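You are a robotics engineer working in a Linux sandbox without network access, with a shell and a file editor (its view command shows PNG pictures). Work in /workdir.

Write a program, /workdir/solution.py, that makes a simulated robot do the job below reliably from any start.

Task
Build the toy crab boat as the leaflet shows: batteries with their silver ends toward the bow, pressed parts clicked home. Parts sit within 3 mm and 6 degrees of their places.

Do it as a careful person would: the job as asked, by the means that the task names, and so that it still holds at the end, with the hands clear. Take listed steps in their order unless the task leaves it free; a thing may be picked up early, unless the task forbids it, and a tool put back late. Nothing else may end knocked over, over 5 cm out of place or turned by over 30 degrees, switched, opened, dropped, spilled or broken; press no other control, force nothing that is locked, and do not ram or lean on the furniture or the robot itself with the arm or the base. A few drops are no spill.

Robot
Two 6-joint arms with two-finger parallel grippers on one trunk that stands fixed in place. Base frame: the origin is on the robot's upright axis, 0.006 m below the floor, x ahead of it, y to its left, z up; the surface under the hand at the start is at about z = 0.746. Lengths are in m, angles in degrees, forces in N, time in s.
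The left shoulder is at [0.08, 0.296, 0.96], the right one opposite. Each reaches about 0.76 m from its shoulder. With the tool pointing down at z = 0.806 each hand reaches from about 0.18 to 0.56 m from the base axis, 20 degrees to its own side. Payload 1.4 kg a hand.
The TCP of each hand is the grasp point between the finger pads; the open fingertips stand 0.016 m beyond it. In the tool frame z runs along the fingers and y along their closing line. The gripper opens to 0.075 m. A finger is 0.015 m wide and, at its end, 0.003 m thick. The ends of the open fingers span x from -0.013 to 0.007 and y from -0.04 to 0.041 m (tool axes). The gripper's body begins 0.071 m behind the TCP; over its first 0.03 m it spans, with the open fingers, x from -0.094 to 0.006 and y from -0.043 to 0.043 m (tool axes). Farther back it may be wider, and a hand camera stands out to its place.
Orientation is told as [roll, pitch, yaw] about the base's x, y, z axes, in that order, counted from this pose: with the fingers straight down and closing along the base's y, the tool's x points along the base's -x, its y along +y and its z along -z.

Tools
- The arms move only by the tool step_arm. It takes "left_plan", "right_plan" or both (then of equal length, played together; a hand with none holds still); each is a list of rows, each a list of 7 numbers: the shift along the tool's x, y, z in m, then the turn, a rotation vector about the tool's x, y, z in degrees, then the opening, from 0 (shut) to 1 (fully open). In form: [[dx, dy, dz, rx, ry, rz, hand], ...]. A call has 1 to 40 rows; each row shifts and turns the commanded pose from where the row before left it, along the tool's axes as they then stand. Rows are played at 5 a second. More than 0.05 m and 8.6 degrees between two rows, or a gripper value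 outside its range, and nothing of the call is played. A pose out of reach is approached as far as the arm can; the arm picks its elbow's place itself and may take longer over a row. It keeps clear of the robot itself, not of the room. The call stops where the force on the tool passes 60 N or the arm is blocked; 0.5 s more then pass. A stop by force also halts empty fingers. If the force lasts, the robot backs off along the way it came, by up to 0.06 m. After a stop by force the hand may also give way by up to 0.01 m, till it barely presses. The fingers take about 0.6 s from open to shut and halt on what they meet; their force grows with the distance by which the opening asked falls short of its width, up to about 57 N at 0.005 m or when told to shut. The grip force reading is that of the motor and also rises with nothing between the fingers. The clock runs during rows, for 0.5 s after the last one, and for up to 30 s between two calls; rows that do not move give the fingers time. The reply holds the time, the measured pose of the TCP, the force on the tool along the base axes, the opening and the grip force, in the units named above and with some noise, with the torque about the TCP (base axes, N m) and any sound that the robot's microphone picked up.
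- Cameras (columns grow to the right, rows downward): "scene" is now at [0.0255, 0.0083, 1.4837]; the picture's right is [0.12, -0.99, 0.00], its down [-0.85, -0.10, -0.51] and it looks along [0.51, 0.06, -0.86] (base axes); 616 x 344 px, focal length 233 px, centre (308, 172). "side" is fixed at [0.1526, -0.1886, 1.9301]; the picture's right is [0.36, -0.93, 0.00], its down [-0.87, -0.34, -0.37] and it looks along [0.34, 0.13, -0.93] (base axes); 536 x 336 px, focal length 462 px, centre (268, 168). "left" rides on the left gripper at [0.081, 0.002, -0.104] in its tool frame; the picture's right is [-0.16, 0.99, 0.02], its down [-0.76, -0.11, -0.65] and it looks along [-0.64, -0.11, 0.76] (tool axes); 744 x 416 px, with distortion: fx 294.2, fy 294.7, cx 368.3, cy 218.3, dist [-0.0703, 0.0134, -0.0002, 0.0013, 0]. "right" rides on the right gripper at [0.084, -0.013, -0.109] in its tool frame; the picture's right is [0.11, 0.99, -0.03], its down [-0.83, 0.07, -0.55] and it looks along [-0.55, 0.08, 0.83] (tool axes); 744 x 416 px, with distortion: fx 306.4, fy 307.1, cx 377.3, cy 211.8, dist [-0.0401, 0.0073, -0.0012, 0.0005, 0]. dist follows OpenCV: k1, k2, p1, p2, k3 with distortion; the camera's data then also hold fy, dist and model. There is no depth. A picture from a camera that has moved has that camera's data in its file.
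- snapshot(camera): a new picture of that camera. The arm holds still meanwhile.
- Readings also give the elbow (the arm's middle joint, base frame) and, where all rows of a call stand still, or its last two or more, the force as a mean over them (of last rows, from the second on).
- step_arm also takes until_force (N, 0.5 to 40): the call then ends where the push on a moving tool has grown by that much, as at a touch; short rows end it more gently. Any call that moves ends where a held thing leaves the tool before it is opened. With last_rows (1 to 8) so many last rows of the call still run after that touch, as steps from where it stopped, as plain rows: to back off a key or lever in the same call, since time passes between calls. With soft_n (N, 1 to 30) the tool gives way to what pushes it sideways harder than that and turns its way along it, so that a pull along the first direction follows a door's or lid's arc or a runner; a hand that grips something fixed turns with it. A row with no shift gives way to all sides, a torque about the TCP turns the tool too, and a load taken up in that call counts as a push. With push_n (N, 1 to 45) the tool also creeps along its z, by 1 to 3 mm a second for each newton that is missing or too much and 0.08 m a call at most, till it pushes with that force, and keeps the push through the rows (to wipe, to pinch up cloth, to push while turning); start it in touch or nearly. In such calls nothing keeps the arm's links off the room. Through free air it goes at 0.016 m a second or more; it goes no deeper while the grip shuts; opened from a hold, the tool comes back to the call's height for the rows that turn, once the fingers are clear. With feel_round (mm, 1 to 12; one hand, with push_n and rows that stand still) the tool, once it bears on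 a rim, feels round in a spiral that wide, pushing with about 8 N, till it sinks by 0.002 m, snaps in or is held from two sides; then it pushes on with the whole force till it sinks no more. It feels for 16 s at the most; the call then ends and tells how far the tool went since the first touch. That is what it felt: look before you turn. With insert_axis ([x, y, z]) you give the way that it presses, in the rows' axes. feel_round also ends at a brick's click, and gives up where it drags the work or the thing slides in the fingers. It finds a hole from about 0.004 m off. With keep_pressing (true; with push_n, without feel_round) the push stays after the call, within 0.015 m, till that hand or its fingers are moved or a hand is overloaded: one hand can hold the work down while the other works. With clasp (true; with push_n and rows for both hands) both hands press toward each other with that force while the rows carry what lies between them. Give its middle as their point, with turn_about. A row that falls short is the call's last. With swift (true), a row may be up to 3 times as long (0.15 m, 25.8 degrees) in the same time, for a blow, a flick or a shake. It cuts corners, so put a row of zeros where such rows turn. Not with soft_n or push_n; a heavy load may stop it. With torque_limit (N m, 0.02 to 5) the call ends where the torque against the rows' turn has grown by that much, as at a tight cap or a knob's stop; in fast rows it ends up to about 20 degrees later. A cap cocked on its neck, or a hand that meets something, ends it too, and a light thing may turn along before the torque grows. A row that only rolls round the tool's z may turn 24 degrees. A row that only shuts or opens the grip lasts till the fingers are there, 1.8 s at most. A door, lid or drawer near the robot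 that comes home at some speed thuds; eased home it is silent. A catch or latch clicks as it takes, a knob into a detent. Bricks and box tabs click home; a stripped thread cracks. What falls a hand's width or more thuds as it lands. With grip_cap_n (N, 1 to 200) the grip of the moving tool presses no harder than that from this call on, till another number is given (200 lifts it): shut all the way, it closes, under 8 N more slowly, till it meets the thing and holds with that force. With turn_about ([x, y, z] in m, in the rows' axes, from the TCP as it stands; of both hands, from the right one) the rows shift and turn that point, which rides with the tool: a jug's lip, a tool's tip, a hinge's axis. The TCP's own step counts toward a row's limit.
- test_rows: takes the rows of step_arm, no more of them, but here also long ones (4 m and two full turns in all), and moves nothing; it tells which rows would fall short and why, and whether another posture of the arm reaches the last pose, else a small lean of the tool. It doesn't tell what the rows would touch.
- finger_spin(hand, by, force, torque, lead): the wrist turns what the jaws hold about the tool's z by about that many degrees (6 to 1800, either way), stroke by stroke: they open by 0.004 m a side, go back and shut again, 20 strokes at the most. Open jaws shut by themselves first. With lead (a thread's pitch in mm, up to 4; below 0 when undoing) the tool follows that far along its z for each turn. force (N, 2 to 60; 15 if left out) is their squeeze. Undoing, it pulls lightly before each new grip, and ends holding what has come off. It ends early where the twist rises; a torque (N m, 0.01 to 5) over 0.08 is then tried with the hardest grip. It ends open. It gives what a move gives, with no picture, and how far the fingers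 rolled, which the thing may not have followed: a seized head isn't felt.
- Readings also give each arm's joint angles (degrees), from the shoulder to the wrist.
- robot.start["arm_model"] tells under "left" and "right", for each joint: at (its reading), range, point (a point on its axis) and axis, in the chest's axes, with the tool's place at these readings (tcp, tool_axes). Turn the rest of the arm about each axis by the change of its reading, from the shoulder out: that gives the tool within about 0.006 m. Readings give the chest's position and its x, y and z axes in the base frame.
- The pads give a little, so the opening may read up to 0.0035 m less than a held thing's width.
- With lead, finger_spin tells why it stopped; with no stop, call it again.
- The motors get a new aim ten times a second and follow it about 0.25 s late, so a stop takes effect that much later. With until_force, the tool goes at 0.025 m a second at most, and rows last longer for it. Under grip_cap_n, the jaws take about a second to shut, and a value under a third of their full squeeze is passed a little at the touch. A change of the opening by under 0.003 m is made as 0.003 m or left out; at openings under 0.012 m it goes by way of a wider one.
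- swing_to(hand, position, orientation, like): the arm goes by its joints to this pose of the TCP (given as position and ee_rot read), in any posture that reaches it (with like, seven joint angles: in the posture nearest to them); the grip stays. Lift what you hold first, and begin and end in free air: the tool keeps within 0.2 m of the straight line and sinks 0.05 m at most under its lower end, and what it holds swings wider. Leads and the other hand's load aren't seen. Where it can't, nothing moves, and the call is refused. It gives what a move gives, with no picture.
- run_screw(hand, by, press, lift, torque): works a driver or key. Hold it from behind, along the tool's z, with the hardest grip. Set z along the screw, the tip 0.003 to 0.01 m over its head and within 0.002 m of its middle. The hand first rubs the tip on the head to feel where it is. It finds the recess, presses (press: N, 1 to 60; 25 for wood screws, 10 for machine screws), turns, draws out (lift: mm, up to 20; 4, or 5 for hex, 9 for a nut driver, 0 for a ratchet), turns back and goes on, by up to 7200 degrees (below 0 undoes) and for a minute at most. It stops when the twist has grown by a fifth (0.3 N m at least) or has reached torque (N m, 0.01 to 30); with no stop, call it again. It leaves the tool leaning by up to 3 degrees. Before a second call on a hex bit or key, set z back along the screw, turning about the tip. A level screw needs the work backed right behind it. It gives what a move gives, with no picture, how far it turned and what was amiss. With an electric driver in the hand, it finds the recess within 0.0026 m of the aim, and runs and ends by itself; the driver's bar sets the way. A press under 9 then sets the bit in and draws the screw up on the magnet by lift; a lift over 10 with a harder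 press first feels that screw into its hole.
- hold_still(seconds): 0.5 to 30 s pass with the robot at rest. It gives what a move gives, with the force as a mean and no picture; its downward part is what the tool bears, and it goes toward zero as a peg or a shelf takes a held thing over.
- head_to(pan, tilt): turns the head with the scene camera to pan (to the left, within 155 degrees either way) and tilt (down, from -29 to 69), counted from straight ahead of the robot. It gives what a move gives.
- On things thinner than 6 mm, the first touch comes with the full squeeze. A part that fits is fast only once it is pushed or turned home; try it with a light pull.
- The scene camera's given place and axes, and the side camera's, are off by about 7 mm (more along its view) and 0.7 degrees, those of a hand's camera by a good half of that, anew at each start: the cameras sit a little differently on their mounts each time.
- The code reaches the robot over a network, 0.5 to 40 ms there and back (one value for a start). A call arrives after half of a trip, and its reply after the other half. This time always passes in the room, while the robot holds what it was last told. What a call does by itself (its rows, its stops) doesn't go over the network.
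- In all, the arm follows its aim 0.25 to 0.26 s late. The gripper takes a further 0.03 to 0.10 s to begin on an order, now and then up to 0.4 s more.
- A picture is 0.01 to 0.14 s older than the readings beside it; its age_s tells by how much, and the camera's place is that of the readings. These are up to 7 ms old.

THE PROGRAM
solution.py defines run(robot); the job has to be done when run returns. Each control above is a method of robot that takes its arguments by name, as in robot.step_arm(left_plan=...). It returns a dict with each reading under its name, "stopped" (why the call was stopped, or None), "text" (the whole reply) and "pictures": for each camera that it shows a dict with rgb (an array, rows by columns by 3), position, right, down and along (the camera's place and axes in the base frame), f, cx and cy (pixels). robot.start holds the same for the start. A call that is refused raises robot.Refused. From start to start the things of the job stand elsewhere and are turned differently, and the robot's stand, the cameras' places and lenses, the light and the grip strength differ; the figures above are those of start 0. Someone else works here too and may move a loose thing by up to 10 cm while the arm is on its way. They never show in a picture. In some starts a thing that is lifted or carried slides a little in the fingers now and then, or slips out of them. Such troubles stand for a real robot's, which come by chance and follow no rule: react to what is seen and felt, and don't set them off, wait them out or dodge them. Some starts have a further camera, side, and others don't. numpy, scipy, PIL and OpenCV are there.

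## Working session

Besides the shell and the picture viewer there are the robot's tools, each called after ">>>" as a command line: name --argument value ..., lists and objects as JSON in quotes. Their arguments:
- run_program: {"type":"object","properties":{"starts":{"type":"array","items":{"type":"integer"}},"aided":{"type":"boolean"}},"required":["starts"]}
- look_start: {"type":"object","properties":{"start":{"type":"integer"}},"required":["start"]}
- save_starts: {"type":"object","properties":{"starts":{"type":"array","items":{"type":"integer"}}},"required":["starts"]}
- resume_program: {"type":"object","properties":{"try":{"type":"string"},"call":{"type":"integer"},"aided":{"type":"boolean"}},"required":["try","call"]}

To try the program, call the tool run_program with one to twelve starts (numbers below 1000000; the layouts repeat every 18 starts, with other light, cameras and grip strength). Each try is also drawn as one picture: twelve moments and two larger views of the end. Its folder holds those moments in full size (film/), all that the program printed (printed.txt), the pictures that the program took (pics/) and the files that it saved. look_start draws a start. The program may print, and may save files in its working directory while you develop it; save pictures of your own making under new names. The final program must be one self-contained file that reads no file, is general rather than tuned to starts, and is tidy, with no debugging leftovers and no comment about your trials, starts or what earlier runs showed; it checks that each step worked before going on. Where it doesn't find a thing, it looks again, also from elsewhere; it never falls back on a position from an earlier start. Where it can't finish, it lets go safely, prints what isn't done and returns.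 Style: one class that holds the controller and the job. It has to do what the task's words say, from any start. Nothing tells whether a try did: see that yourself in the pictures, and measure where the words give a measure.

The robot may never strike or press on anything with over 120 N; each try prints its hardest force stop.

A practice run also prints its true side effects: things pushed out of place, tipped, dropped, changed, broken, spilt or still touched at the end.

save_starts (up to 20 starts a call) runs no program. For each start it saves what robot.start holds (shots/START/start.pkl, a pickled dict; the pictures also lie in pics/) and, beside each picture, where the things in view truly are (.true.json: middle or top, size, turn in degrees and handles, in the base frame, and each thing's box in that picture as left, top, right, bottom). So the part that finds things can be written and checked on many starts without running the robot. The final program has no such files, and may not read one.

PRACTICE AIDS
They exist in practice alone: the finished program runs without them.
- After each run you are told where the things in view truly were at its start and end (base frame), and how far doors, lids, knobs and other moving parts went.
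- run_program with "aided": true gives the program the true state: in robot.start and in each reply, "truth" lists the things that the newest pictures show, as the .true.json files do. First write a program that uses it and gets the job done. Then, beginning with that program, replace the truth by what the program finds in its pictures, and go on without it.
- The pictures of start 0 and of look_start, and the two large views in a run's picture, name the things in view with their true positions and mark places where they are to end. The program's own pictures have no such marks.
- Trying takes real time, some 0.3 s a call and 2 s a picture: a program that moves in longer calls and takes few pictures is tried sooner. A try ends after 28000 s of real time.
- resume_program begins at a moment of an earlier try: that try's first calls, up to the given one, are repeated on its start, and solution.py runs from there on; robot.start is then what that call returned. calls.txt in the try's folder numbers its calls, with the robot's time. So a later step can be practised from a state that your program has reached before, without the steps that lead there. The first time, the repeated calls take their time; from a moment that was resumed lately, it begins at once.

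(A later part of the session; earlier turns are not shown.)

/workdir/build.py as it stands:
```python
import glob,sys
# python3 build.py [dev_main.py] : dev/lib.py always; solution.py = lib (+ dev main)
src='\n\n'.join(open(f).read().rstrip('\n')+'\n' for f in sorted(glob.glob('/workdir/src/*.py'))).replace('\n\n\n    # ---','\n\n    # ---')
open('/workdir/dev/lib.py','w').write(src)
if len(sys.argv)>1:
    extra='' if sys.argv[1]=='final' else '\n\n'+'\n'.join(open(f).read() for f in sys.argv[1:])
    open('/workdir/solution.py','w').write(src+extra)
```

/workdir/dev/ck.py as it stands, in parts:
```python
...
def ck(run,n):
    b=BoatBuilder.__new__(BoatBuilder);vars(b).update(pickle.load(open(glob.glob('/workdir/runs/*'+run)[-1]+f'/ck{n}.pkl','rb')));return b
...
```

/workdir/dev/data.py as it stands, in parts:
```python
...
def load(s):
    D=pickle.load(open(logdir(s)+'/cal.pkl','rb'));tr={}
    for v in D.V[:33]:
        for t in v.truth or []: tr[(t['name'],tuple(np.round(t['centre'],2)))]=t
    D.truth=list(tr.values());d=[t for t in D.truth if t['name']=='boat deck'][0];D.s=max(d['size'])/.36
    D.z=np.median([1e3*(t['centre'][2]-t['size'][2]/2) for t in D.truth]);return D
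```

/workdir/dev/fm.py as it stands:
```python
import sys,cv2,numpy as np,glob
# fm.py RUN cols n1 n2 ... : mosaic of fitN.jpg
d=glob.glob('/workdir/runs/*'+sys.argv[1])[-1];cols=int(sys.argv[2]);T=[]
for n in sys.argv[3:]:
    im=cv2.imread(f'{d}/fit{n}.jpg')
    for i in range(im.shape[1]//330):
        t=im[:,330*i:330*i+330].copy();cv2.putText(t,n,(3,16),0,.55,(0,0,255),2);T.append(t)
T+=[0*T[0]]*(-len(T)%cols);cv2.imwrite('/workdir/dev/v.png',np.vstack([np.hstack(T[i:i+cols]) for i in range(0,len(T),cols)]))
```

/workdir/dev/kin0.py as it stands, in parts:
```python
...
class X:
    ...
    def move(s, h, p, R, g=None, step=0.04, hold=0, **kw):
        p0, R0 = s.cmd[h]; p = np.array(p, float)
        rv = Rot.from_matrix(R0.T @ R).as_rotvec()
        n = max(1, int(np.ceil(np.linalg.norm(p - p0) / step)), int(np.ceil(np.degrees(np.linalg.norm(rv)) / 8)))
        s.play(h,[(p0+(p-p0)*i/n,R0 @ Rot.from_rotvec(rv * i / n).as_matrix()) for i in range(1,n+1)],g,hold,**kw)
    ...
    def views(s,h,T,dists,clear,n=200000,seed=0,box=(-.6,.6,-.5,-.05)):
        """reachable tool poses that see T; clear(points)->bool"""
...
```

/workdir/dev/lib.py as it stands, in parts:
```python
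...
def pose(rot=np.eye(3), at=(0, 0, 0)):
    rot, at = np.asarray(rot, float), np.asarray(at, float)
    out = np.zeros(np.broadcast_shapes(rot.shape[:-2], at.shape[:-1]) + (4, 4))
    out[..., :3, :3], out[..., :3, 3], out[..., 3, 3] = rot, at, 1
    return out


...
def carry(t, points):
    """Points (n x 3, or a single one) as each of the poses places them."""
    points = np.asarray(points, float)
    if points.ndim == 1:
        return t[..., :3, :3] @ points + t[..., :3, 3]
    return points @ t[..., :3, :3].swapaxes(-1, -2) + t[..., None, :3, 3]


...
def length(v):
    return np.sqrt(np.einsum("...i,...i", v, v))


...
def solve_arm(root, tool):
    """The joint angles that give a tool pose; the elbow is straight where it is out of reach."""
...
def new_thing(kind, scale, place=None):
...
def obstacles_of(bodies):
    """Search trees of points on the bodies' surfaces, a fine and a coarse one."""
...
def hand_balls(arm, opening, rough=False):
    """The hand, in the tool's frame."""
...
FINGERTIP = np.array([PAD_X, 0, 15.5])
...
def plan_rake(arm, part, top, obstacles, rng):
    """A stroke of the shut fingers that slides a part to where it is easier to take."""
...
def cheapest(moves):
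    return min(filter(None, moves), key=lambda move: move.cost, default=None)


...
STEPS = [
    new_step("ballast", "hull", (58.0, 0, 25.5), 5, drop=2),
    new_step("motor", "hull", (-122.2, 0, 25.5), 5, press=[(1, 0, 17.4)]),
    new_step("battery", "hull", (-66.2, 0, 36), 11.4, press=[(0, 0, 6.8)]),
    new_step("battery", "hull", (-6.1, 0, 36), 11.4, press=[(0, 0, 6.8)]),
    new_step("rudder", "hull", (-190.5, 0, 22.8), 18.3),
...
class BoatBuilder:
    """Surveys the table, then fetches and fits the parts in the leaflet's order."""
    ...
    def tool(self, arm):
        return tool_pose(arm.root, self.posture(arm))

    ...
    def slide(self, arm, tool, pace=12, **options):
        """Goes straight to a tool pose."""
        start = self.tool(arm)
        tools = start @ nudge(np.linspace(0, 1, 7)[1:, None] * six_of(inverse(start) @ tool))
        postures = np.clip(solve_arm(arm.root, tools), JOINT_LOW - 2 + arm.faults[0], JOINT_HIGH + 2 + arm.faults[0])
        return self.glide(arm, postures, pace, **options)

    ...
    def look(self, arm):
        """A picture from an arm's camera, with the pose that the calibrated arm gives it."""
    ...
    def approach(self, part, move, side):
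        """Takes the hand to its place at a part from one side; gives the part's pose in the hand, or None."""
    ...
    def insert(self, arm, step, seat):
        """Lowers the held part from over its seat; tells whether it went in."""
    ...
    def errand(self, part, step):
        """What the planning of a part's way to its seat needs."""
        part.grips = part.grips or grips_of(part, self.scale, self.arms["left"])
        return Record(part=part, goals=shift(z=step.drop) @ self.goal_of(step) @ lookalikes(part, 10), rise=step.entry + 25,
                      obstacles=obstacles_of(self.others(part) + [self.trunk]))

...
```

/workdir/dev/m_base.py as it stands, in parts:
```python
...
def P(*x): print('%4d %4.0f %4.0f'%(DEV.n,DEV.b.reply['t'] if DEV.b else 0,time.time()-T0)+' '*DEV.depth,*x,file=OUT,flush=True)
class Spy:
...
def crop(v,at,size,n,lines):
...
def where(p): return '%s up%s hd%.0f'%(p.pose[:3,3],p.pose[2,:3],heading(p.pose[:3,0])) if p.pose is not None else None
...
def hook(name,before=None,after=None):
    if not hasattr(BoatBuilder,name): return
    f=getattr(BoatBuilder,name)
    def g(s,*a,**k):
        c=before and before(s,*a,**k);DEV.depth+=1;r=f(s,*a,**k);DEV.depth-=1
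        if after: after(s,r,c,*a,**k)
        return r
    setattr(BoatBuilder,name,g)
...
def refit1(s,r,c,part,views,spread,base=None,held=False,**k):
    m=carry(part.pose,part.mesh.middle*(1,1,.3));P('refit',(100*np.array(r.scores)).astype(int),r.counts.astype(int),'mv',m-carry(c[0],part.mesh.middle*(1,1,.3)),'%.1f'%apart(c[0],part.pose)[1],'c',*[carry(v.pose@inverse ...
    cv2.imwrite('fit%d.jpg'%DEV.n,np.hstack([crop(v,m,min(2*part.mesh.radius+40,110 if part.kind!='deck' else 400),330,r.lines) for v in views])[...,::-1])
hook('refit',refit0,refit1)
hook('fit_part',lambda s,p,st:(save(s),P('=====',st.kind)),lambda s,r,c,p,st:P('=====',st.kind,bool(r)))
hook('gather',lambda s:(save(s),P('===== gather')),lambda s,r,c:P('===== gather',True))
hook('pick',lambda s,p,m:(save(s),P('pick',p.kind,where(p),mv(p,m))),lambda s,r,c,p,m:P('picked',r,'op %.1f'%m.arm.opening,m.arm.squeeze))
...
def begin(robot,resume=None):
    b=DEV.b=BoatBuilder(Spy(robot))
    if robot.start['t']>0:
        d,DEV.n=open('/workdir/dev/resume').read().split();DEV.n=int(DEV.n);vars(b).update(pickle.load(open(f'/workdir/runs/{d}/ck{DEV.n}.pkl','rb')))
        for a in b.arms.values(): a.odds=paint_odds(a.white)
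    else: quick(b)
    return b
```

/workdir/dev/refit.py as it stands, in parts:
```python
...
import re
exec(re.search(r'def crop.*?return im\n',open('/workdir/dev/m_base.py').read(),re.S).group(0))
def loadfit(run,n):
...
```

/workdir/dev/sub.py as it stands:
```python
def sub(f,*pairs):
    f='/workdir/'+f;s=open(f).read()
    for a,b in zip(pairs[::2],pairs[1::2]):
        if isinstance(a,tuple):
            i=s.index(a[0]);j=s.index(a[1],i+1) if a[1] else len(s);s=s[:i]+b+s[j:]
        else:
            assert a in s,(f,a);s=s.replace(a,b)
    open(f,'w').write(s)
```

```bash
cd /workdir; python3 dev/fm.py 025_start11 4 13 16 31 70; cp dev/v.png /tmp/a.png; python3 dev/fm.py 025_start17 4 23 53; cp dev/v.png /tmp/b.png;  python3 dev/fm.py 025_start14 4 192 213; python3 -c "
import cv2,numpy as np
cv2.imwrite('dev/v.png',np.vstack([cv2.imread(f) for f in('/tmp/a.png','/tmp/b.png','dev/v.png')]))"
```

```text
(no output)
```

View /workdir/dev/v.png

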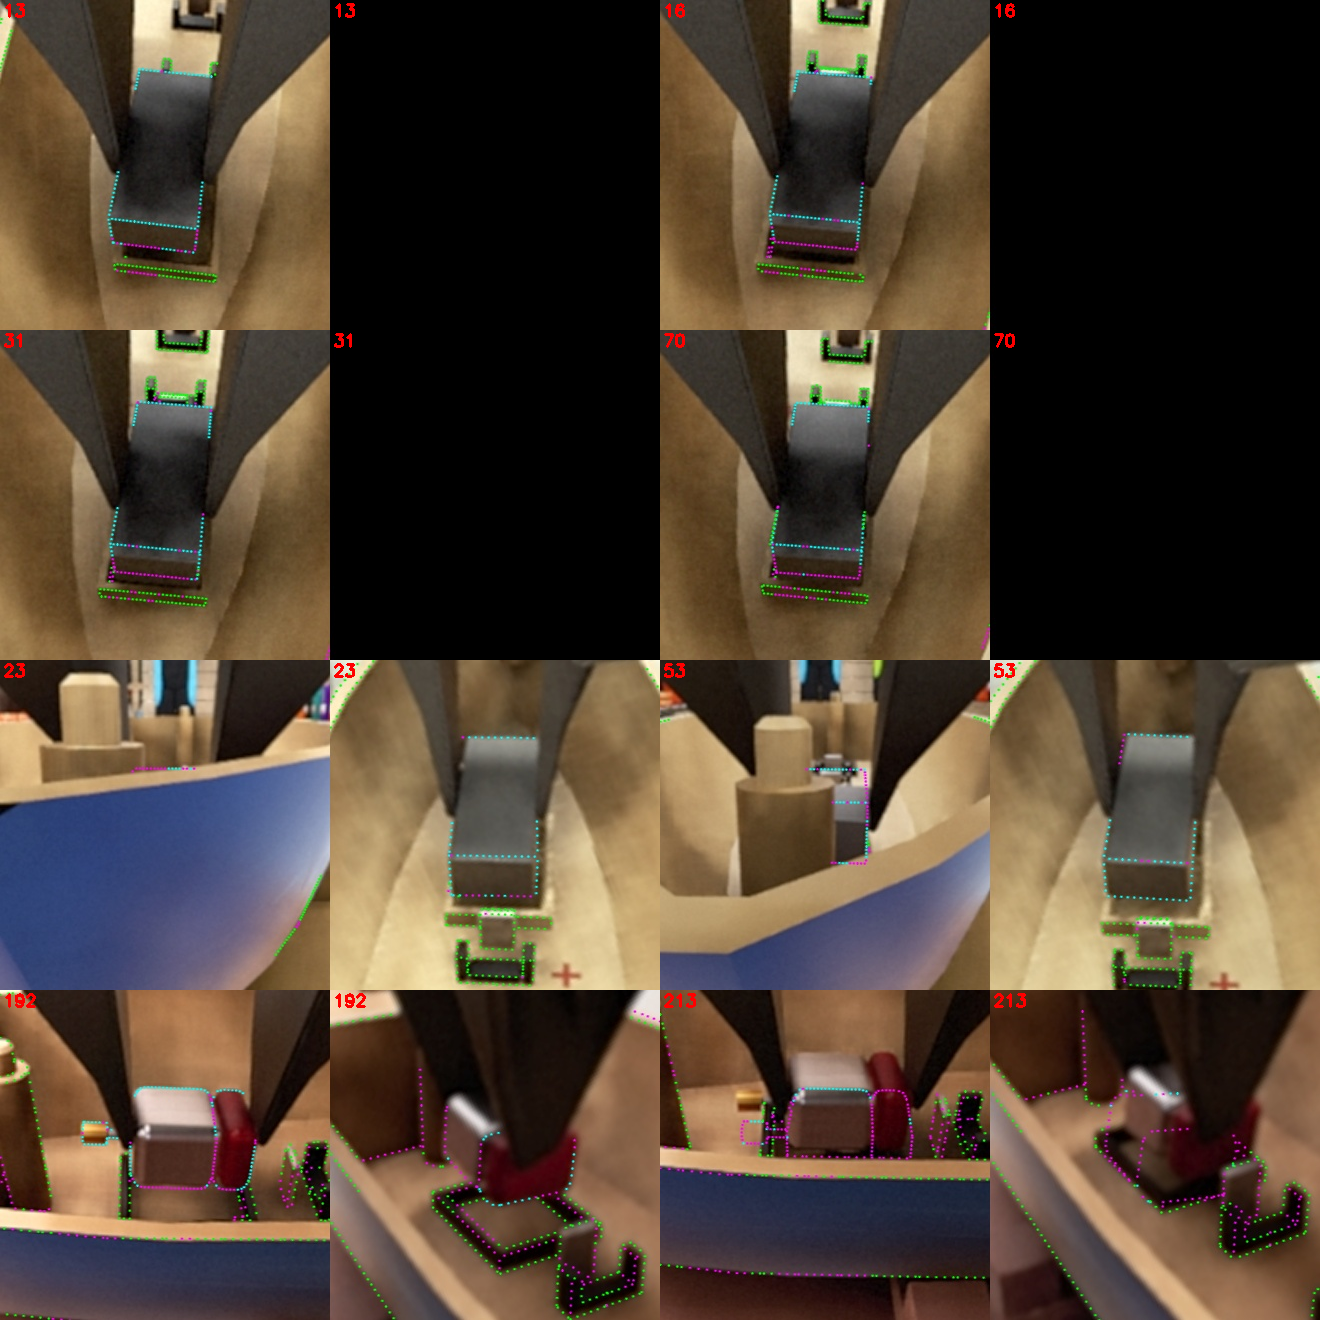

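```bash
cd /workdir; cat > dev/near.py <<'EOF'
# near.py RUN ck n... : hand balls nearest to things, in fitN
from ck import *
b=ck(sys.argv[1],sys.argv[2]);d=glob.glob('/workdir/runs/*'+sys.argv[1])[-1]
for n in sys.argv[3:]:
    F=pickle.load(open(f'{d}/fit{n}.pkl','rb'));v=F.views[0];a=b.arms[v.hand];tool=v.robot[0].pose;op=2*length((v.robot[1].pose-tool)[:3,3])
    o=obstacles_of([new_thing(k,F.scale,p) for k,p,me,*_ in F.things if not me]);B=hand_balls(a,op);r=o[0].query(carry(tool,B[:,:3]))[0]-B[:,3]
    print(n,solve_arm(a.root,tool),*['%s %.1f'%(B[k][r[k].argmin()],r[k].min()) for k in (B[:,3]<3,(B[:,3]>=3)&(B[:,3]<12),B[:,3]>=12)])
EOF
cd dev; python3 near.py 025_start17 2 23 38 53; python3 near.py 025_start17 2 208;  python3 near.py 025_start14 177 198 213 225 252; ./lg 025_start17 179 290 | awk '!/refit/ || !s[$1]++' | cut -c1-130 | head -14; sed -n '24,35p' ../runs/025_start17/calls.txt | cut -c1-200; cat ../src/40_edges.py
```

```text
23 [  38.9   56.3   53.3   76.7  -46.7 -177.2] [-6.5 -1.4 14.5  1.4] 81.9 [-13.1  -3.5 -11.6   3.1] 91.8 [-11. -26. -78.  19.] 104.4
38 [  38.9   56.3   53.3   76.7  -46.7 -177.2] [-6.5 -1.4 14.5  1.4] 81.6 [ -7.5  -3.5 -11.6   3.1] 91.5 [-11. -26. -78.  19.] 104.3
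53 [  38.9   56.3   53.3   76.6  -46.7 -177.2] [-6.5 -1.4 14.5  1.4] 81.9 [ -7.5  -3.5 -11.6   3.1] 91.8 [-11. -26. -78.  19.] 104.6
208 [-18.3  73.7  38.1  54.7 -42.8 -64.2] [ 2.6 13.5 14.5  1.4] 8.3 [ -0.6  20.8 -33.6   7.4] 9.0 [-11.   0. -78.  19.] 20.2
198 [-32.2  65.1  44.4  58.2  14.3  46.5] [  2.6 -16.4  14.5   1.4] 9.8 [ -9.8  19.8 -17.5   4.2] 21.2 [-11.  26. -78.  19.] 49.4
213 [-32.2  65.2  44.3  57.7  13.8  45.4] [  2.6 -16.5  14.5   1.4] 8.1 [-12.9  21.6 -24.7   5.6] 21.9 [-11.  26. -78.  19.] 48.7
225 [-32.2  65.2  43.6  58.4  14.1  44.4] [  2.6 -16.5  14.5   1.4] 11.0 [ -7.5  18.6 -11.6   3.1] 22.2 [-11.  26. -78.  19.] 51.4
252 [-32.9  66.   43.5  58.9  16.1  45.9] [  2.6 -16.5  14.5   1.4] 9.6 [ -9.8  19.9 -17.5   4.2] 19.8 [-11.  26. -78.  19.] 47.7
179 refit [67 59] [161 362] mv [-0.4 -0.5 0.1] 0.5 c [0 1 0.1] [1.2 0.3 -0.2] [-0.8 -0.4 0]
179 misfit [0 0.4 0.1 0.2 -0.3 0.6]
179 ===== ballast True
179 ===== motor
179 pick motor [426.1 299.2 -0.1] up[0 -0 1] hd-67 left c24 w24 op[40.5 31.5] tilt 46>45 to[562.4 34.4 27.1]
182 refit [58] [73] mv [0 0.5 0.2] 0.6 c
186 picked True op 24.1 34.7
191 refit [50 45] [63 598] mv [-0.4 -0.7 0.4] 2.5 c [0.1 0.5 -0.2] [-0 -0.5 0.3] [-1.4 0.2 -0.2]
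196 refit [42 41] [67 571] mv [1.1 0.5 -0.8] 3.0 c [0.5 0.3 -0.9] [0.1 -0.3 0.3] [0.1 0.2 -0.1]
206 settle 10 6.2
208 refit [32 37] [65 487] mv [-0.1 0.3 -1.5] 1.8 c [-0.7 0.7 -1.5] [-0.1 -0.2 0.1] [-0.2 -0.1 -0.3]
208 slid True 30 [0.6 1.9]
218 settle 10 3.3
220 refit [40 38] [67 477] mv [-0.2 -0.7 -0.7] 1.6 c [-0.8 0.9 -1.2] [-0.3 -0.6 -0.3] [-0.2 -0.6 -0.1]
24 44.4 s step_arm
25 45.6 s step_arm
26 46.7 s step_arm
27 47.8 s step_arm
28 49.0 s step_arm
29 50.1 s step_arm
30 51.2 s step_arm
31 52.4 s step_arm
32 53.5 s step_arm
33 54.6 s step_arm
34 56.4 s step_arm
35 57.7 s step_arm
# ---------------------------------------------------------------- fitting shapes to pictures

# The room's light, and that light as the boat's wood throws it back.
LIGHTS = np.array([(1, 1, 1), (.8, .74, .68), (.6, .52, .42), (.45, .33, .2)])


def tint(rgb, white):
    """Brightness, redness and yellowness of colours, where white is the table's colour."""
    red, green, blue = np.moveaxis(rgb / np.float32(white), -1, 0)
    total = red + green + blue + 0.3
    return np.stack([np.log(total / 3.3), (red - green) / total, ((red + green) / 2 - blue) / total], -1)


def paint_distance(tints, paints):
    """Squared distance of tints from paints, in units of each paint's spread."""
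    hue = unit(PAINT_TABLE[:, 1:3] + 1e-6).astype(np.float32)[paints]
    off, spread = tints - PAINT_TABLE[paints, :3], PAINT_TABLE[paints, 3:]
    return ((off[..., 0] / spread[..., 0]) ** 2 + (dot(off[..., 1:], hue) / spread[..., 1]) ** 2
            + ((off[..., 1] * hue[..., 1] - off[..., 2] * hue[..., 0]) / spread[..., 2]) ** 2)


def cast(eye, ways, bodies):
    """What rays from one point meet first: its distance, normal, paint and the body's index (-1 for none)."""
    nearness, normal = np.full(len(ways), 1e-6), np.zeros((len(ways), 3))
    paint, owner = np.zeros(len(ways), int), np.full(len(ways), -1)
    for number, body in enumerate(bodies):
        mesh, rot = body.mesh, body.pose[:3, :3]
        origin = (eye - body.pose[:3, 3]) @ rot
        toward = mesh.middle - origin
        reach = toward @ toward - mesh.radius ** 2
        rays = np.flatnonzero(ways @ (rot @ toward) > np.sqrt(reach)) if reach > 0 else np.arange(len(ways))
        if not len(rays):
            continue
        corners = mesh.corners - origin
        height = dot(mesh.normals, corners[mesh.faces[:, 0]])
        front = np.flatnonzero(height < -1e-6)
        if not len(front):
            continue
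        triangles, local = corners[mesh.faces[front].T], (ways[rays] @ rot).astype(np.float32)
        near = local @ (mesh.normals[front] / height[front, None]).T.astype(np.float32)
        for side in unit(np.cross(triangles, triangles[[1, 2, 0]])).astype(np.float32):
            near *= local @ side.T <= 1e-6
        face = near.argmax(1)
        near = near[np.arange(len(rays)), face]
        closer = near > nearness[rays]
        rays, face = rays[closer], front[face[closer]]
        nearness[rays], normal[rays], paint[rays], owner[rays] = near[closer], mesh.normals[face] @ rot.T, mesh.paints[face], number
    return 1 / nearness, normal, paint, owner


def visible_edges(view, body, scene, most=260, focus=None):
    """Points along the edges of a body that should show in a picture, with the paints on their two sides."""
    mesh, to_camera, eye = body.mesh, inverse(view.pose) @ body.pose, view.pose[:3, 3]
    corners = carry(to_camera, mesh.corners)
    facing = (dot(mesh.normals @ to_camera[:3, :3].T, corners[mesh.faces[:, 0]]) < 0)[mesh.beside].sum(1)
    chosen = (facing == 1) | (mesh.marked & (facing == 2))
    edges = mesh.edges[chosen]
    a, b = corners[edges.T]
    run = np.cumsum(np.r_[0, length(unit(a) - unit(b)) * view.focal[0]])
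    steps = np.arange(0.7, run[-1], max(2.0, run[-1] / most / 4))
    edge = np.searchsorted(run, steps) - 1
    share = (steps - run[edge]) / np.diff(run)[edge]
    points, along = a[edge] + share[:, None] * (b - a)[edge], unit(b - a)[edge]
    kept = np.flatnonzero((points[:, 2] > 25) & in_picture(view, to_pixels(view, points), 4))
    if focus is not None:
        kept = kept[length(carry(view.pose, points[kept]) - focus) < 75]
    kept = kept[np.linspace(0, len(kept), min(most, len(kept)), endpoint=False).astype(int)]
    points, along = points[kept], along[kept]
    sight, aside = unit(points), unit(np.cross(points, along)) / view.focal[0]
    ways = unit(sight + np.array([0, -1.3, 1.3])[:, None, None] * aside).reshape(-1, 3) @ view.pose[:3, :3].T
    reach, normal, paint, _ = (np.reshape(x, (3, len(points)) + x.shape[1:]) for x in cast(eye, ways, scene + view.robot))
    shows = (paint[1] != paint[2]) | (dot(normal[1], normal[2]) < 0.85)
    own = mesh.paints[mesh.beside[chosen][edge[kept]]]
    shows &= (facing[chosen][edge[kept]] == 1) | (np.sort(own, 1) == np.sort(paint[1:].T, 1)).all(1)
    shows &= (reach[0] > length(points) - 0.5) & (paint != PAINT["robot"]).all(0)
    contrast = length((PAINT_TABLE[paint[1, shows], :3] - PAINT_TABLE[paint[2, shows], :3]) * (1.5, 8, 8)).clip(0.4, 1)
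    return Record(points=carry(inverse(to_camera), points[shows]), along=along[shows] @ to_camera[:3, :3], contrast=contrast,
                  paints=paint[1:, shows].T, ends=edges[edge[kept[shows]]], share=share[kept[shows]])


def edge_candidates(view, place, edges, reach, lights):
    """Searches the picture across each edge point: the search lines, and where and how well edges fit on them."""
    to_camera = inverse(view.pose) @ place
    pixels = to_pixels(view, carry(to_camera, edges.points))
    along = unit(to_pixels(view, carry(to_camera, edges.points + 0.05 * edges.along)) - pixels)
    across = along[:, ::-1] * (-1, 1)
    steps = np.arange(-2 * int(reach) - 5, 2 * int(reach) + 6) / 2
    line = pixels[:, None] + steps[:, None] * across[:, None]
    colour = sum(sample(view.rgb, line + offset * along[:, None]).astype(np.float32) for offset in (-1, 0, 1)) / 3
    slope = length(colour[:, 4:] + colour[:, 3:-1] - colour[:, 1:-3] - colour[:, :-4]) / 3
    before, peak, after = slope[:, :-2], slope[:, 1:-1], slope[:, 2:]
    tints = tint(colour, view.white * lights[:, None, None])
    worth = (peak > before) * (peak >= after) * peak ** 2 / (peak ** 2 + (2.5 + length(colour[:, 3:-3]) / 45) ** 2)
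    for side, part in enumerate((tints[:, :, :-6], tints[:, :, 6:])):
        worth = worth * (0.1 + 0.9 / (1 + (paint_distance(part, edges.paints[:, side, None]).min(0) / 12) ** 2))
    offset = steps[3:-3] + np.clip((after - before) / np.maximum(2 * (2 * peak - before - after), 1e-3), -1, 1) / 2
    best = np.argsort(-worth, 1)[:, :4]
    return across, dot(pixels, across)[:, None] + np.take_along_axis(offset, best, 1), np.take_along_axis(worth, best, 1)


def edge_errors(line, blur):
    """For each edge point: how far off the picture's edge is, its weight, its fit, and its gradient in space."""
    view = line.view
    local = carry(inverse(view.pose) @ line.body.pose, line.edges.points * line.stretch)
    probes = dot(to_pixels(view, local + np.vstack([np.zeros(3), 0.01 * np.eye(3)])[:, None]), line.across)
    off = line.spots - probes[0][:, None]
    like = line.worth * np.exp(-0.5 * (off / blur) ** 2)
    total = like.sum(1)
    return (like * off).sum(1) / (total + 1e-9), total / (total + 0.25), like.max(1), local, 100 * (probes[1:] - probes[0]).T


def fit_edges(views, scene, bodies, movers, reaches=(6, 3), stretch=1e-6, focus=None, lights=LIGHTS[:1]):
    """Moves things and cameras till the edges of the bodies meet the pictures'; gives how well each body fits.

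    A mover is a list of things and views that move as one, and the covariance of the first one's pose, about
    its middle and along its own axes. The first body may also grow by stretch. Of the others, only the edges
    near the focus count."""
    size, grown = 1 + 6 * len(movers), 1.0
    prior, moved = np.linalg.inv(block_diag(stretch ** 2, *[spread for _, spread in movers])), np.zeros(size)
    for reach in reaches:
        lines = []
        for view, body in itertools.product(views, bodies):
            first = body is bodies[0]
            edges = visible_edges(view, body, scene, 900 if body.mesh.radius > 90 else 300, None if first else focus)
            if len(edges.points) > 3:
                edges.points = edges.points * (grown if first else 1)
                across, spots, worth = edge_candidates(view, body.pose, edges, reach, lights)
                lines.append(Record(view=view, body=body, edges=edges, across=across, spots=spots, worth=worth, stretch=1.0))
        for blur in np.geomspace(max(reach / 2, 1), max(reach / 5, 0.7), 5):
            normal, pull = prior.copy(), -prior @ moved
            pivots = [group[0].pose @ shift(*group[0].mesh.middle) if hasattr(group[0], "mesh") else group[0].pose
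                      for group, _ in movers]
            for line in lines:
                line.error, line.weight, line.fit, local, gradient = edge_errors(line, blur)
                rows = np.zeros((len(local), size))
                if line.body is bodies[0]:
                    rows[:, 0] = dot(gradient, local - carry(inverse(line.view.pose), line.body.pose[:3, 3]))
                for number, (group, _) in enumerate(movers):
                    sign = among(line.body, group) - among(line.view, group)
                    if sign:
                        into = inverse(pivots[number]) @ line.view.pose
                        push = sign * gradient @ into[:3, :3].T
                        rows[:, 1 + 6 * number:7 + 6 * number] = np.hstack([push, np.cross(carry(into, local), push)])
                weight = line.weight / blur ** 2 / (1 + line.weight.sum() / 150)
                normal, pull = normal + rows.T @ (rows * weight[:, None]), pull + rows.T @ (weight * line.error)
            change = np.linalg.solve(normal, pull)
            moved, grown = moved + change, grown * (1 + change[0])
            for line in lines:
                line.stretch *= 1 + change[0] * (line.body is bodies[0])
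            for (group, _), pivot, step in zip(movers, pivots, nudge(change[1:].reshape(-1, 6))):
                for one in group:
                    one.pose = nudge(six_of(pivot @ step @ inverse(pivot) @ one.pose))
    fits, counts = np.zeros((2, len(bodies)))
    for line in lines:
        own = np.array([line.body is body for body in bodies])
        fits, counts = fits + own * (line.fit @ line.edges.contrast), counts + own * line.edges.contrast.sum()
    return Record(scores=fits / (counts + 8), counts=counts, grown=grown, lines=lines)


def camera_movers(views):
    return [([view], view.slack) for view in views]


def upright_spread(place, level, height, lean, swing):
    """A pose's covariance along its own axes, from spreads that are given about the room's vertical."""
    into = np.kron(np.eye(2), place[:3, :3].T)
    return into @ np.diag([level, level, height, *np.radians([lean, lean, swing])]) ** 2 @ into.T


def swivel_spread(mesh, point, axis, degrees):
    """The covariance of a thing's pose that comes of its turning about one of its own lines."""
    twist = np.radians(degrees) * np.r_[np.cross(axis, mesh.middle - point), axis]
    return np.outer(twist, twist)
```

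```bash
cd /workdir; python3 - <<'EOF'
import sys;sys.path.insert(0,'/workdir/dev')
from sub import sub
sub('dev/near.py',"tool=v.robot[0].pose;op=2*length((v.robot[1].pose-tool)[:3,3])","R=v.robot[:3] if v.hand=='left' else v.robot[-3:];tool=R[0].pose;op=2*length((R[1].pose-tool)[:3,3])")
sub('dev/m_base.py',"hook('refit',refit0,refit1)","""hook('refit',refit0,refit1)
PL=open('plays.txt','w')
hook('play',lambda s,a,*x,**k:(a.joints,a.aim,sys._getframe(2).f_code.co_name),lambda s,r,c,a,*x,**k:print(DEV.n,c[2],a.hand,*np.r_[c[0],c[1],a.joints,a.aim,a.force,a.opening].round(3),file=PL,flush=True))""",
"    cv2.imwrite('fit%d.jpg'","    os.path.exists('fit%d.jpg'%DEV.n) or cv2.imwrite('fit%d.jpg'")
EOF
cd dev; python3 near.py 025_start17 2 23 38 53; ./lg 025_start14 506 590 | awk '!/refit/ || !s[$1]++' | cut -c1-130 | tail -n +4|head -30; ./lg 025_start11 422 464 | awk '!/refit/ || !s[$1]++' | cut -c1-130 | tail -n +4;  ./lg 025_start11 304 350 | cut -c1-130 | tail -n +5
```

```text
23 [ 6.3 62.2 59.4 51.5 45.2 76.4] [  2.6 -13.7  14.5   1.4] 10.7 [ -2.3 -23.5 -44.6   9.1] 13.7 [  70.    0. -120.   15.] 9.8
38 [ 6.5 61.8 59.9 50.9 44.1 75.3] [  2.6 -13.7  14.5   1.4] 10.5 [ -2.3 -23.5 -44.6   9.1] 14.4 [  70.    0. -120.   15.] 10.8
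53 [ 6.6 61.3 60.1 50.6 42.5 73.2] [  2.6 -13.6  14.5   1.4] 11.7 [ -0.6 -21.  -33.6   7.4] 14.7 [  70.    0. -120.   15.] 15.3
506 ===== rudder
506 pick rudder [633.9 103.1 -0.6] up[0 0 1] hd-81 left c20 w14 op[29.7 17.7] tilt 46>45 to[504.6 96.2 23.4]
509 refit [70] [149] mv [-1.3 -1.4 -0.1] 1.4 c
516 picked True op 13.5 35.2
521 refit [46 36] [175 474] mv [0.6 0.9 -0.8] 1.8 c [0.6 1 -0.9] [-0.5 -1 -0.1] [1.1 -0.9 -1.2]
528 refit [49 33] [180 462] mv [0.2 0.8 -1.1] 0.4 c [0.2 0.9 -1] [-0.2 -1.2 -0.4] [0.2 -0.1 0.2]
537 settle 9 1.4
539 inserted False [-0.2 0.7 17.7 -0.9 0.9 -0.2] entry 18.7
542 refit [48 35] [178 434] mv [0.3 0.9 -0.7] 0.2 c [0.3 0.9 -0.7] [-0.2 -1.3 -0.2] [0 0 0.2]
550 settle 8 1.3
552 inserted False [0.6 -0.4 17.9 -1.3 0.7 0.5] entry 18.7
555 refit [49 33] [180 442] mv [0.3 0.8 -0.9] 0.1 c [0.2 0.9 -0.9] [-0.2 -1.2 -0.1] [0.3 0 0.1]
561 inserted True [-2.4 -2.6 1.2 -1.7 1.9 0] entry 18.7
567 pressed False [18] op 13.5
571 refit [13 19] [135 243] mv [-0.7 0 0] 4.8 c [-0.8 -1 -0.8] [-1.8 1.1 1.2]
571 misfit [1.3 1.9 -1 -0.6 -0.6 4.4] unsure
575 search 14 2 None
577 search 50 3 None
584 search 140 6 None
590 search 120 7 None
422 ===== rudder
422 pick rudder [513.8 87.2 0.6] up[0 -0 1] hd82 left c7 w13 op[28.8 19.8] tilt 10>10 to[283.1 16.1 0]
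425 refit [73] [72] mv [-0.9 -0.9 -0.2] 0.4 c
433 settle 5 3.1
437 picked True op 12.0 32.4
439 refit [28] [46] mv [2.3 -0.1 0.3] 0.5 c
439 slid True 30 [2.4 0.5]
444 pick rudder [283.9 16.1 -0] up[-0 0 1] hd176 right c11 w3 op[19.4 10.4] tilt 10>10 to[477.8 -146.2 22.2]
447 refit [71] [76] mv [-2.2 1.3 -0.2] 0.7 c
456 LOST
458 picked False op 19.0 0.1
463 search 14 2 0.57
463 locate True [290.4 -0.7 6.5] up[0.1 1 -0] hd-166
463 pick rudder [290.4 -0.7 6.5] up[0.1 1 -0] hd-166 right c15 w23 op[38.6 29.6] tilt 7>7 to[339.6 32.7 6.3]
304 ===== battery
304 RAKE battery right c-0 [-70 0] [724.4 -139.2 5.9] up[-0 0 1] hd-107
306 refit [39] [51] mv [-0.9 1.3 -0.4] 1.7 c
319 search 14 2 None
321 search 50 3 0.62
325 locate True [725.7 -139.1 5.7] up[0 0 1] hd-104
325 RAKE battery right c-2 [-70 0] [725.7 -139.1 5.7] up[0 0 1] hd-104
327 refit [37] [91] mv [-1.6 0.2 0.4] 5.0 c
334 settle 5 4.3
344 search 14 2 None
346 search 50 3 0.60
350 locate True [726.6 -139.6 5.6] up[-0 -0 1] hd-103
350 pick battery [726.6 -139.6 5.6] up[-0 -0 1] hd-103 right c20 w15 S op[24.8 24.8] tilt 53>53 to[430.1 -61.8 7]
```

```bash
cd /workdir; cat > dev/m_t.py <<'EOF'
def tr(b,name,near):
    T=[carry(b.trunk.pose,1000*np.array(t['centre'])) for t in b.reply.get('truth') or DEV.truth if name in t['name']]
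    return min(T,key=lambda c:length(c-near)) if T else None
def rake(s,part,move):
    arm=move.arm;tip=lambda:carry(s.tool(arm),FINGERTIP)
    P('plan',carry(part.pose@move.grip,FINGERTIP),solve_arm(arm.root,part.pose@move.grip),where(part),move.stroke)
    s.approach(part,move,Z);t0=s.tool(arm);I=[]
    for k in range(6):
        if k: s.slide(arm,pose(at=move.stroke*k/5-3*Z)@t0,4)
        v=s.look(arm);I.append(crop(v,tip(),100,300,[]));P(tip(),arm.joints,tr(s,'batt',tip()))
    cv2.imwrite('/workdir/dev/v.png',np.vstack([np.hstack(I[:3]),np.hstack(I[3:])])[...,::-1])
def run(robot):
    b=begin(robot);p=[t for t in b.things if t.kind=='battery' and not t.fitted][0];e=b.errand(p,STEPS[3])
    rake(b,p,cheapest(plan_rake(a,p,b.top,e.obstacles,b.rng) for a in b.arms.values()))
EOF
python3 build.py dev/m_base.py dev/m_t.py; echo 025_start11 304 > dev/resume
```

```text
(no output)
```

>>> resume_program --try "025_start11" --call 304 --aided true

```text
start 11: the program crashed; ended at 388 s after 0 calls; force stops 0; side effects: none; picture: runs/026_start11/film.png
truly, at the start (base frame, m): ballast bar middle [0.447, -0.079, 0.752], turned -120.0 degrees; toy creel middle [0.606, -0.711, 0.757], turned 161.0 degrees; toy creel middle [0.615, 0.183, 0.757], turned -12.0 degrees; fish hatch middle [0.404, 0.028, 0.754], turned -40.0 degrees; winch drum middle [0.771, 0.061, 0.755], turned 23.0 degrees; wheelhouse middle [0.456, 0.211, 0.765], turned 102.0 degrees; smoke stack middle [0.222, -0.521, 0.761], turned -68.0 degrees; boat mast middle [0.668, -0.06, 0.808], turned -75.0 degrees; life ring middle [0.257, -0.668, 0.749], turned -117.0 degrees; boat rudder middle [0.52, 0.082, 0.765], turned 83.0 degrees; battery middle [0.462, -0.019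, 0.751], turned 160.0 degrees; battery middle [0.735, -0.128, 0.751], turned -103.0 degrees; boat motor middle [0.346, 0.098, 0.753], turned -168.0 degrees; boat deck middle [0.296, -0.298, 0.756], turned -108.0 degrees; cabin roof middle [0.528, -0.432, 0.756], turned 110.0 degrees; red side light middle [0.26, -0.524, 0.751], turned 85.0 degrees
truly, at the end (base frame, m): ballast bar middle [0.433, -0.366, 0.777], turned -104.0 degrees; toy creel middle [0.606, -0.711, 0.757], turned 161.0 degrees; toy creel middle [0.615, 0.183, 0.757], turned -12.0 degrees; fish hatch middle [0.404, 0.028, 0.754], turned -40.0 degrees; winch drum middle [0.771, 0.061, 0.755], turned 23.0 degrees; wheelhouse middle [0.456, 0.211, 0.765], turned 102.0 degrees; smoke stack middle [0.222, -0.521, 0.761], turned -68.0 degrees; boat mast middle [0.668, -0.06, 0.808], turned -75.0 degrees; life ring middle [0.257, -0.668, 0.749], turned -117.0 degrees; boat rudder middle [0.52, 0.082, 0.765], turned 83.0 degrees; battery middle [0.461, -0.251, 0.78], turned -105.0 degrees; battery middle [0.735, -0.128, 0.751], turned -103.0 degrees; boat motor middle [0.475, -0.194, 0.778], turned -104.0 degrees; boat deck middle [0.296, -0.298, 0.756], turned -108.0 degrees; cabin roof middle [0.528, -0.432, 0.756], turned 110.0 degrees; boat hull middle [0.448, -0.305, 0.791], turned -104.0 degrees
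Traceback (most recent call last):
  File "solution.py", line 2558, in run
    b=begin(robot);p=[t for t in b.things if t.kind=='battery' and not t.fitted][0];e=b.errand(p,STEPS[3])
  File "solution.py", line 2539, in begin
    b=DEV.b=BoatBuilder(Spy(robot))
            ~~~~~~~~~~~^^^^^^^^^^^^
  File "solution.py", line 1677, in __init__
    arm.lens = new_view(robot.start["pictures"][arm.hand])
                        ~~~~~~~~~~~~~~~~~~~~~~~^^^^^^^^^^
KeyError: 'left'
```

```bash
cd /workdir; dev/lg 026_start11
```

```text
(no output)
```

View /workdir/dev/v.png

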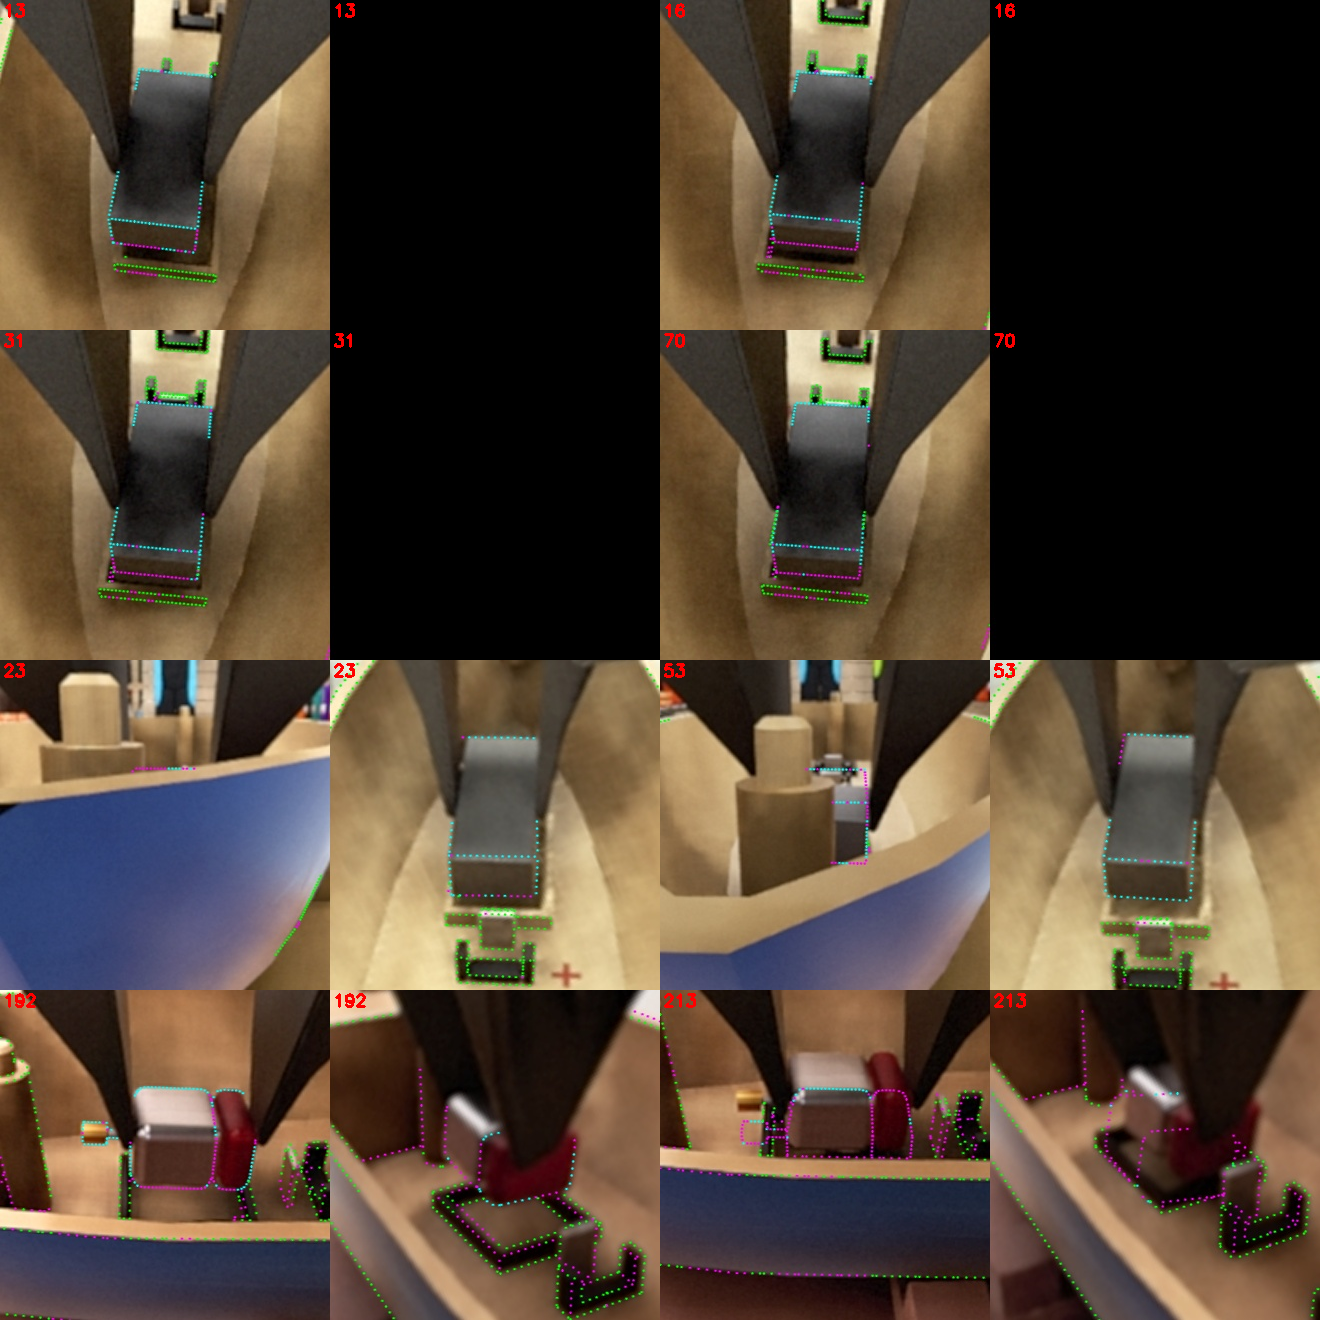

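```bash
cd /workdir; python3 - <<'EOF'
import sys;sys.path.insert(0,'/workdir/dev')
from sub import sub
sub('dev/m_base.py',"    b=DEV.b=BoatBuilder(Spy(robot))","    if robot.start['t']>0: robot.start['pictures']=pickle.load(open('/workdir/shots/0/start.pkl','rb'))['pictures']\n    b=DEV.b=BoatBuilder(Spy(robot))")
EOF
ls shots/0; python3 build.py dev/m_base.py dev/m_t.py
```

```text
pics
start.pkl
```

>>> resume_program --try "025_start11" --call 304 --aided true

```text
start 11: the program ran to its end; ended at 412 s after 15 calls; force stops 0; side effects: none; picture: runs/027_start11/film.png
truly, at the start (base frame, m): ballast bar middle [0.447, -0.079, 0.752], turned -120.0 degrees; toy creel middle [0.606, -0.711, 0.757], turned 161.0 degrees; toy creel middle [0.615, 0.183, 0.757], turned -12.0 degrees; fish hatch middle [0.404, 0.028, 0.754], turned -40.0 degrees; winch drum middle [0.771, 0.061, 0.755], turned 23.0 degrees; wheelhouse middle [0.456, 0.211, 0.765], turned 102.0 degrees; smoke stack middle [0.222, -0.521, 0.761], turned -68.0 degrees; boat mast middle [0.668, -0.06, 0.808], turned -75.0 degrees; life ring middle [0.257, -0.668, 0.749], turned -117.0 degrees; boat rudder middle [0.52, 0.082, 0.765], turned 83.0 degrees; battery middle [0.462, -0.019, 0.751], turned 160.0 degrees; battery middle [0.735, -0.128, 0.751], turned -103.0 degrees; boat motor middle [0.346, 0.098, 0.753], turned -168.0 degrees; boat deck middle [0.296, -0.298, 0.756], turned -108.0 degrees; cabin roof middle [0.528, -0.432, 0.756], turned 110.0 degrees; red side light middle [0.26, -0.524, 0.751], turned 85.0 degrees
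truly, at the end (base frame, m): ballast bar middle [0.433, -0.366, 0.777], turned -104.0 degrees; toy creel middle [0.606, -0.711, 0.757], turned 161.0 degrees; toy creel middle [0.615, 0.183, 0.757], turned -12.0 degrees; fish hatch middle [0.404, 0.028, 0.754], turned -40.0 degrees; winch drum middle [0.771, 0.061, 0.755], turned 23.0 degrees; wheelhouse middle [0.456, 0.211, 0.765], turned 102.0 degrees; smoke stack middle [0.222, -0.521, 0.761], turned -68.0 degrees; boat mast middle [0.668, -0.06, 0.808], turned -75.0 degrees; life ring middle [0.257, -0.668, 0.749], turned -117.0 degrees; boat rudder middle [0.52, 0.082, 0.765], turned 83.0 degrees; battery middle [0.739, -0.13, 0.751], turned -103.0 degrees; boat motor middle [0.475, -0.194, 0.778], turned -104.0 degrees; boat deck middle [0.296, -0.298, 0.756], turned -108.0 degrees; cabin roof middle [0.528, -0.432, 0.756], turned 110.0 degrees; parts board middle [0.58, 0.026, 0.768], turned -104.0 degrees; boat hull middle [0.448, -0.305, 0.791], turned -104.0 degrees
```

```bash
cd /workdir; dev/lg 027_start11
```

```text
304 plan [734.5 -145.8 14.3] [20.2 77.5 65.2 -24.6 -41 -95] [724.4 -139.2 5.9] up[-0 0 1] hd-107 [-70 0 0]
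306 refit [57] [92] mv [-0.1 1.2 -0.1] 3.2 c
309 [734.7 -143.2 14.5] [19.8 76 66.9 -30.1 -36.3 -93.5] [735.8 -128 16.6]
311 [722.4 -140.5 16] [20.7 73.8 72.6 -34.7 -36.8 -93.8] [730.8 -128 16.5]
313 [705.9 -141.6 10.8] [21.2 71.6 78.4 -37 -37.2 -94.4] [738.8 -130 16.6]
315 [690.7 -141.1 9.9] [21.8 69.4 83.7 -39.7 -37.7 -94.5] [738.8 -130 16.6]
317 [677.5 -141.9 9.9] [22.3 67.5 88.3 -42.2 -38 -94.9] [738.8 -130 16.6]
319 [663.5 -141.5 10.2] [23 65.8 92.8 -44.8 -38.6 -95.2] [738.8 -130 16.6]
```

```bash
cd /workdir; grep -n -A12 "^def in_sight\|^def levelled\|^def fitted" src/45_find.py | cut -d- -f2- | head -50
```

```text
60:def in_sight(view, points, bodies, border=4):
    """Which points a picture shows, with none of the bodies and nothing of the robot in front of them."""
    local = carry(inverse(view.pose), points)
    seen = (local[:, 2] > 30) & in_picture(view, to_pixels(view, local), border)
    eye = view.pose[:3, 3]
    seen[seen] = cast(eye, unit(points[seen] - eye), bodies + view.robot)[0] > length(local[seen]) - 1
    return seen


def table_white(views):
    """The table's colour in one camera's pictures."""
    points = grid((330, -550), (700, 450), 15).reshape(-1, 3)
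    colours = np.vstack([sample(view.rgb, to_pixels(view, carry(inverse(view.pose), points)))[in_sight(view, points, [])]
-
251:def levelled(thing, place):
    """The pose nearest to a given one in which a thing lies as it would on a level top."""
    ups = (thing.rests[:, 2, :3] @ lookalikes(thing, 2)[:, :3, :3]).reshape(-1, 3) @ place[:3, :3].T
    middle = pose(at=carry(place, thing.mesh.middle))
    place = middle @ pose(Rotation.align_vectors([Z], [ups[ups[:, 2].argmax()]])[0].as_matrix()) @ inverse(middle) @ place
    lowest = carry(place, thing.mesh.corners)[:, 2].min()
    return shift(z=-lowest * (lowest < 3)) @ place


6):
    """A rough pose of a thing, fitted to the edges in the nearest pictures; it leans only if that fits clearly better."""
    big, trial = thing.kind in BIG, Record(mesh=thing.mesh, pose=place)
    near = copies(nearest_views(views, carry(place, thing.mesh.middle) + 3 * Z, scene, 10 if big else 6))
    raised = carry(place, thing.mesh.corners)[:, 2].min() > 2 and not big
    spread = upright_spread(place, 10 if big else 4, 3 if raised or lean or big else 1.2, max(lean, 1), 15)
    fit = fit_edges(near, scene + [trial, TABLE], [trial], [([trial], spread)] + camera_movers(near),
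                    (20, 12, 6, 3) if big else (6, 3), stretch, lights=LIGHTS[:4 if raised else 1])
    score = fit.scores[0] * all(apart(body.pose, trial.pose)[0] > 10 for body in scene if body.kind == thing.kind)
    flat = lean and fitted(views, thing, levelled(thing, trial.pose), scene)
    return flat if flat and flat.score > score - 0.06 else Record(pose=trial.pose, score=score, grown=fit.grown)
```

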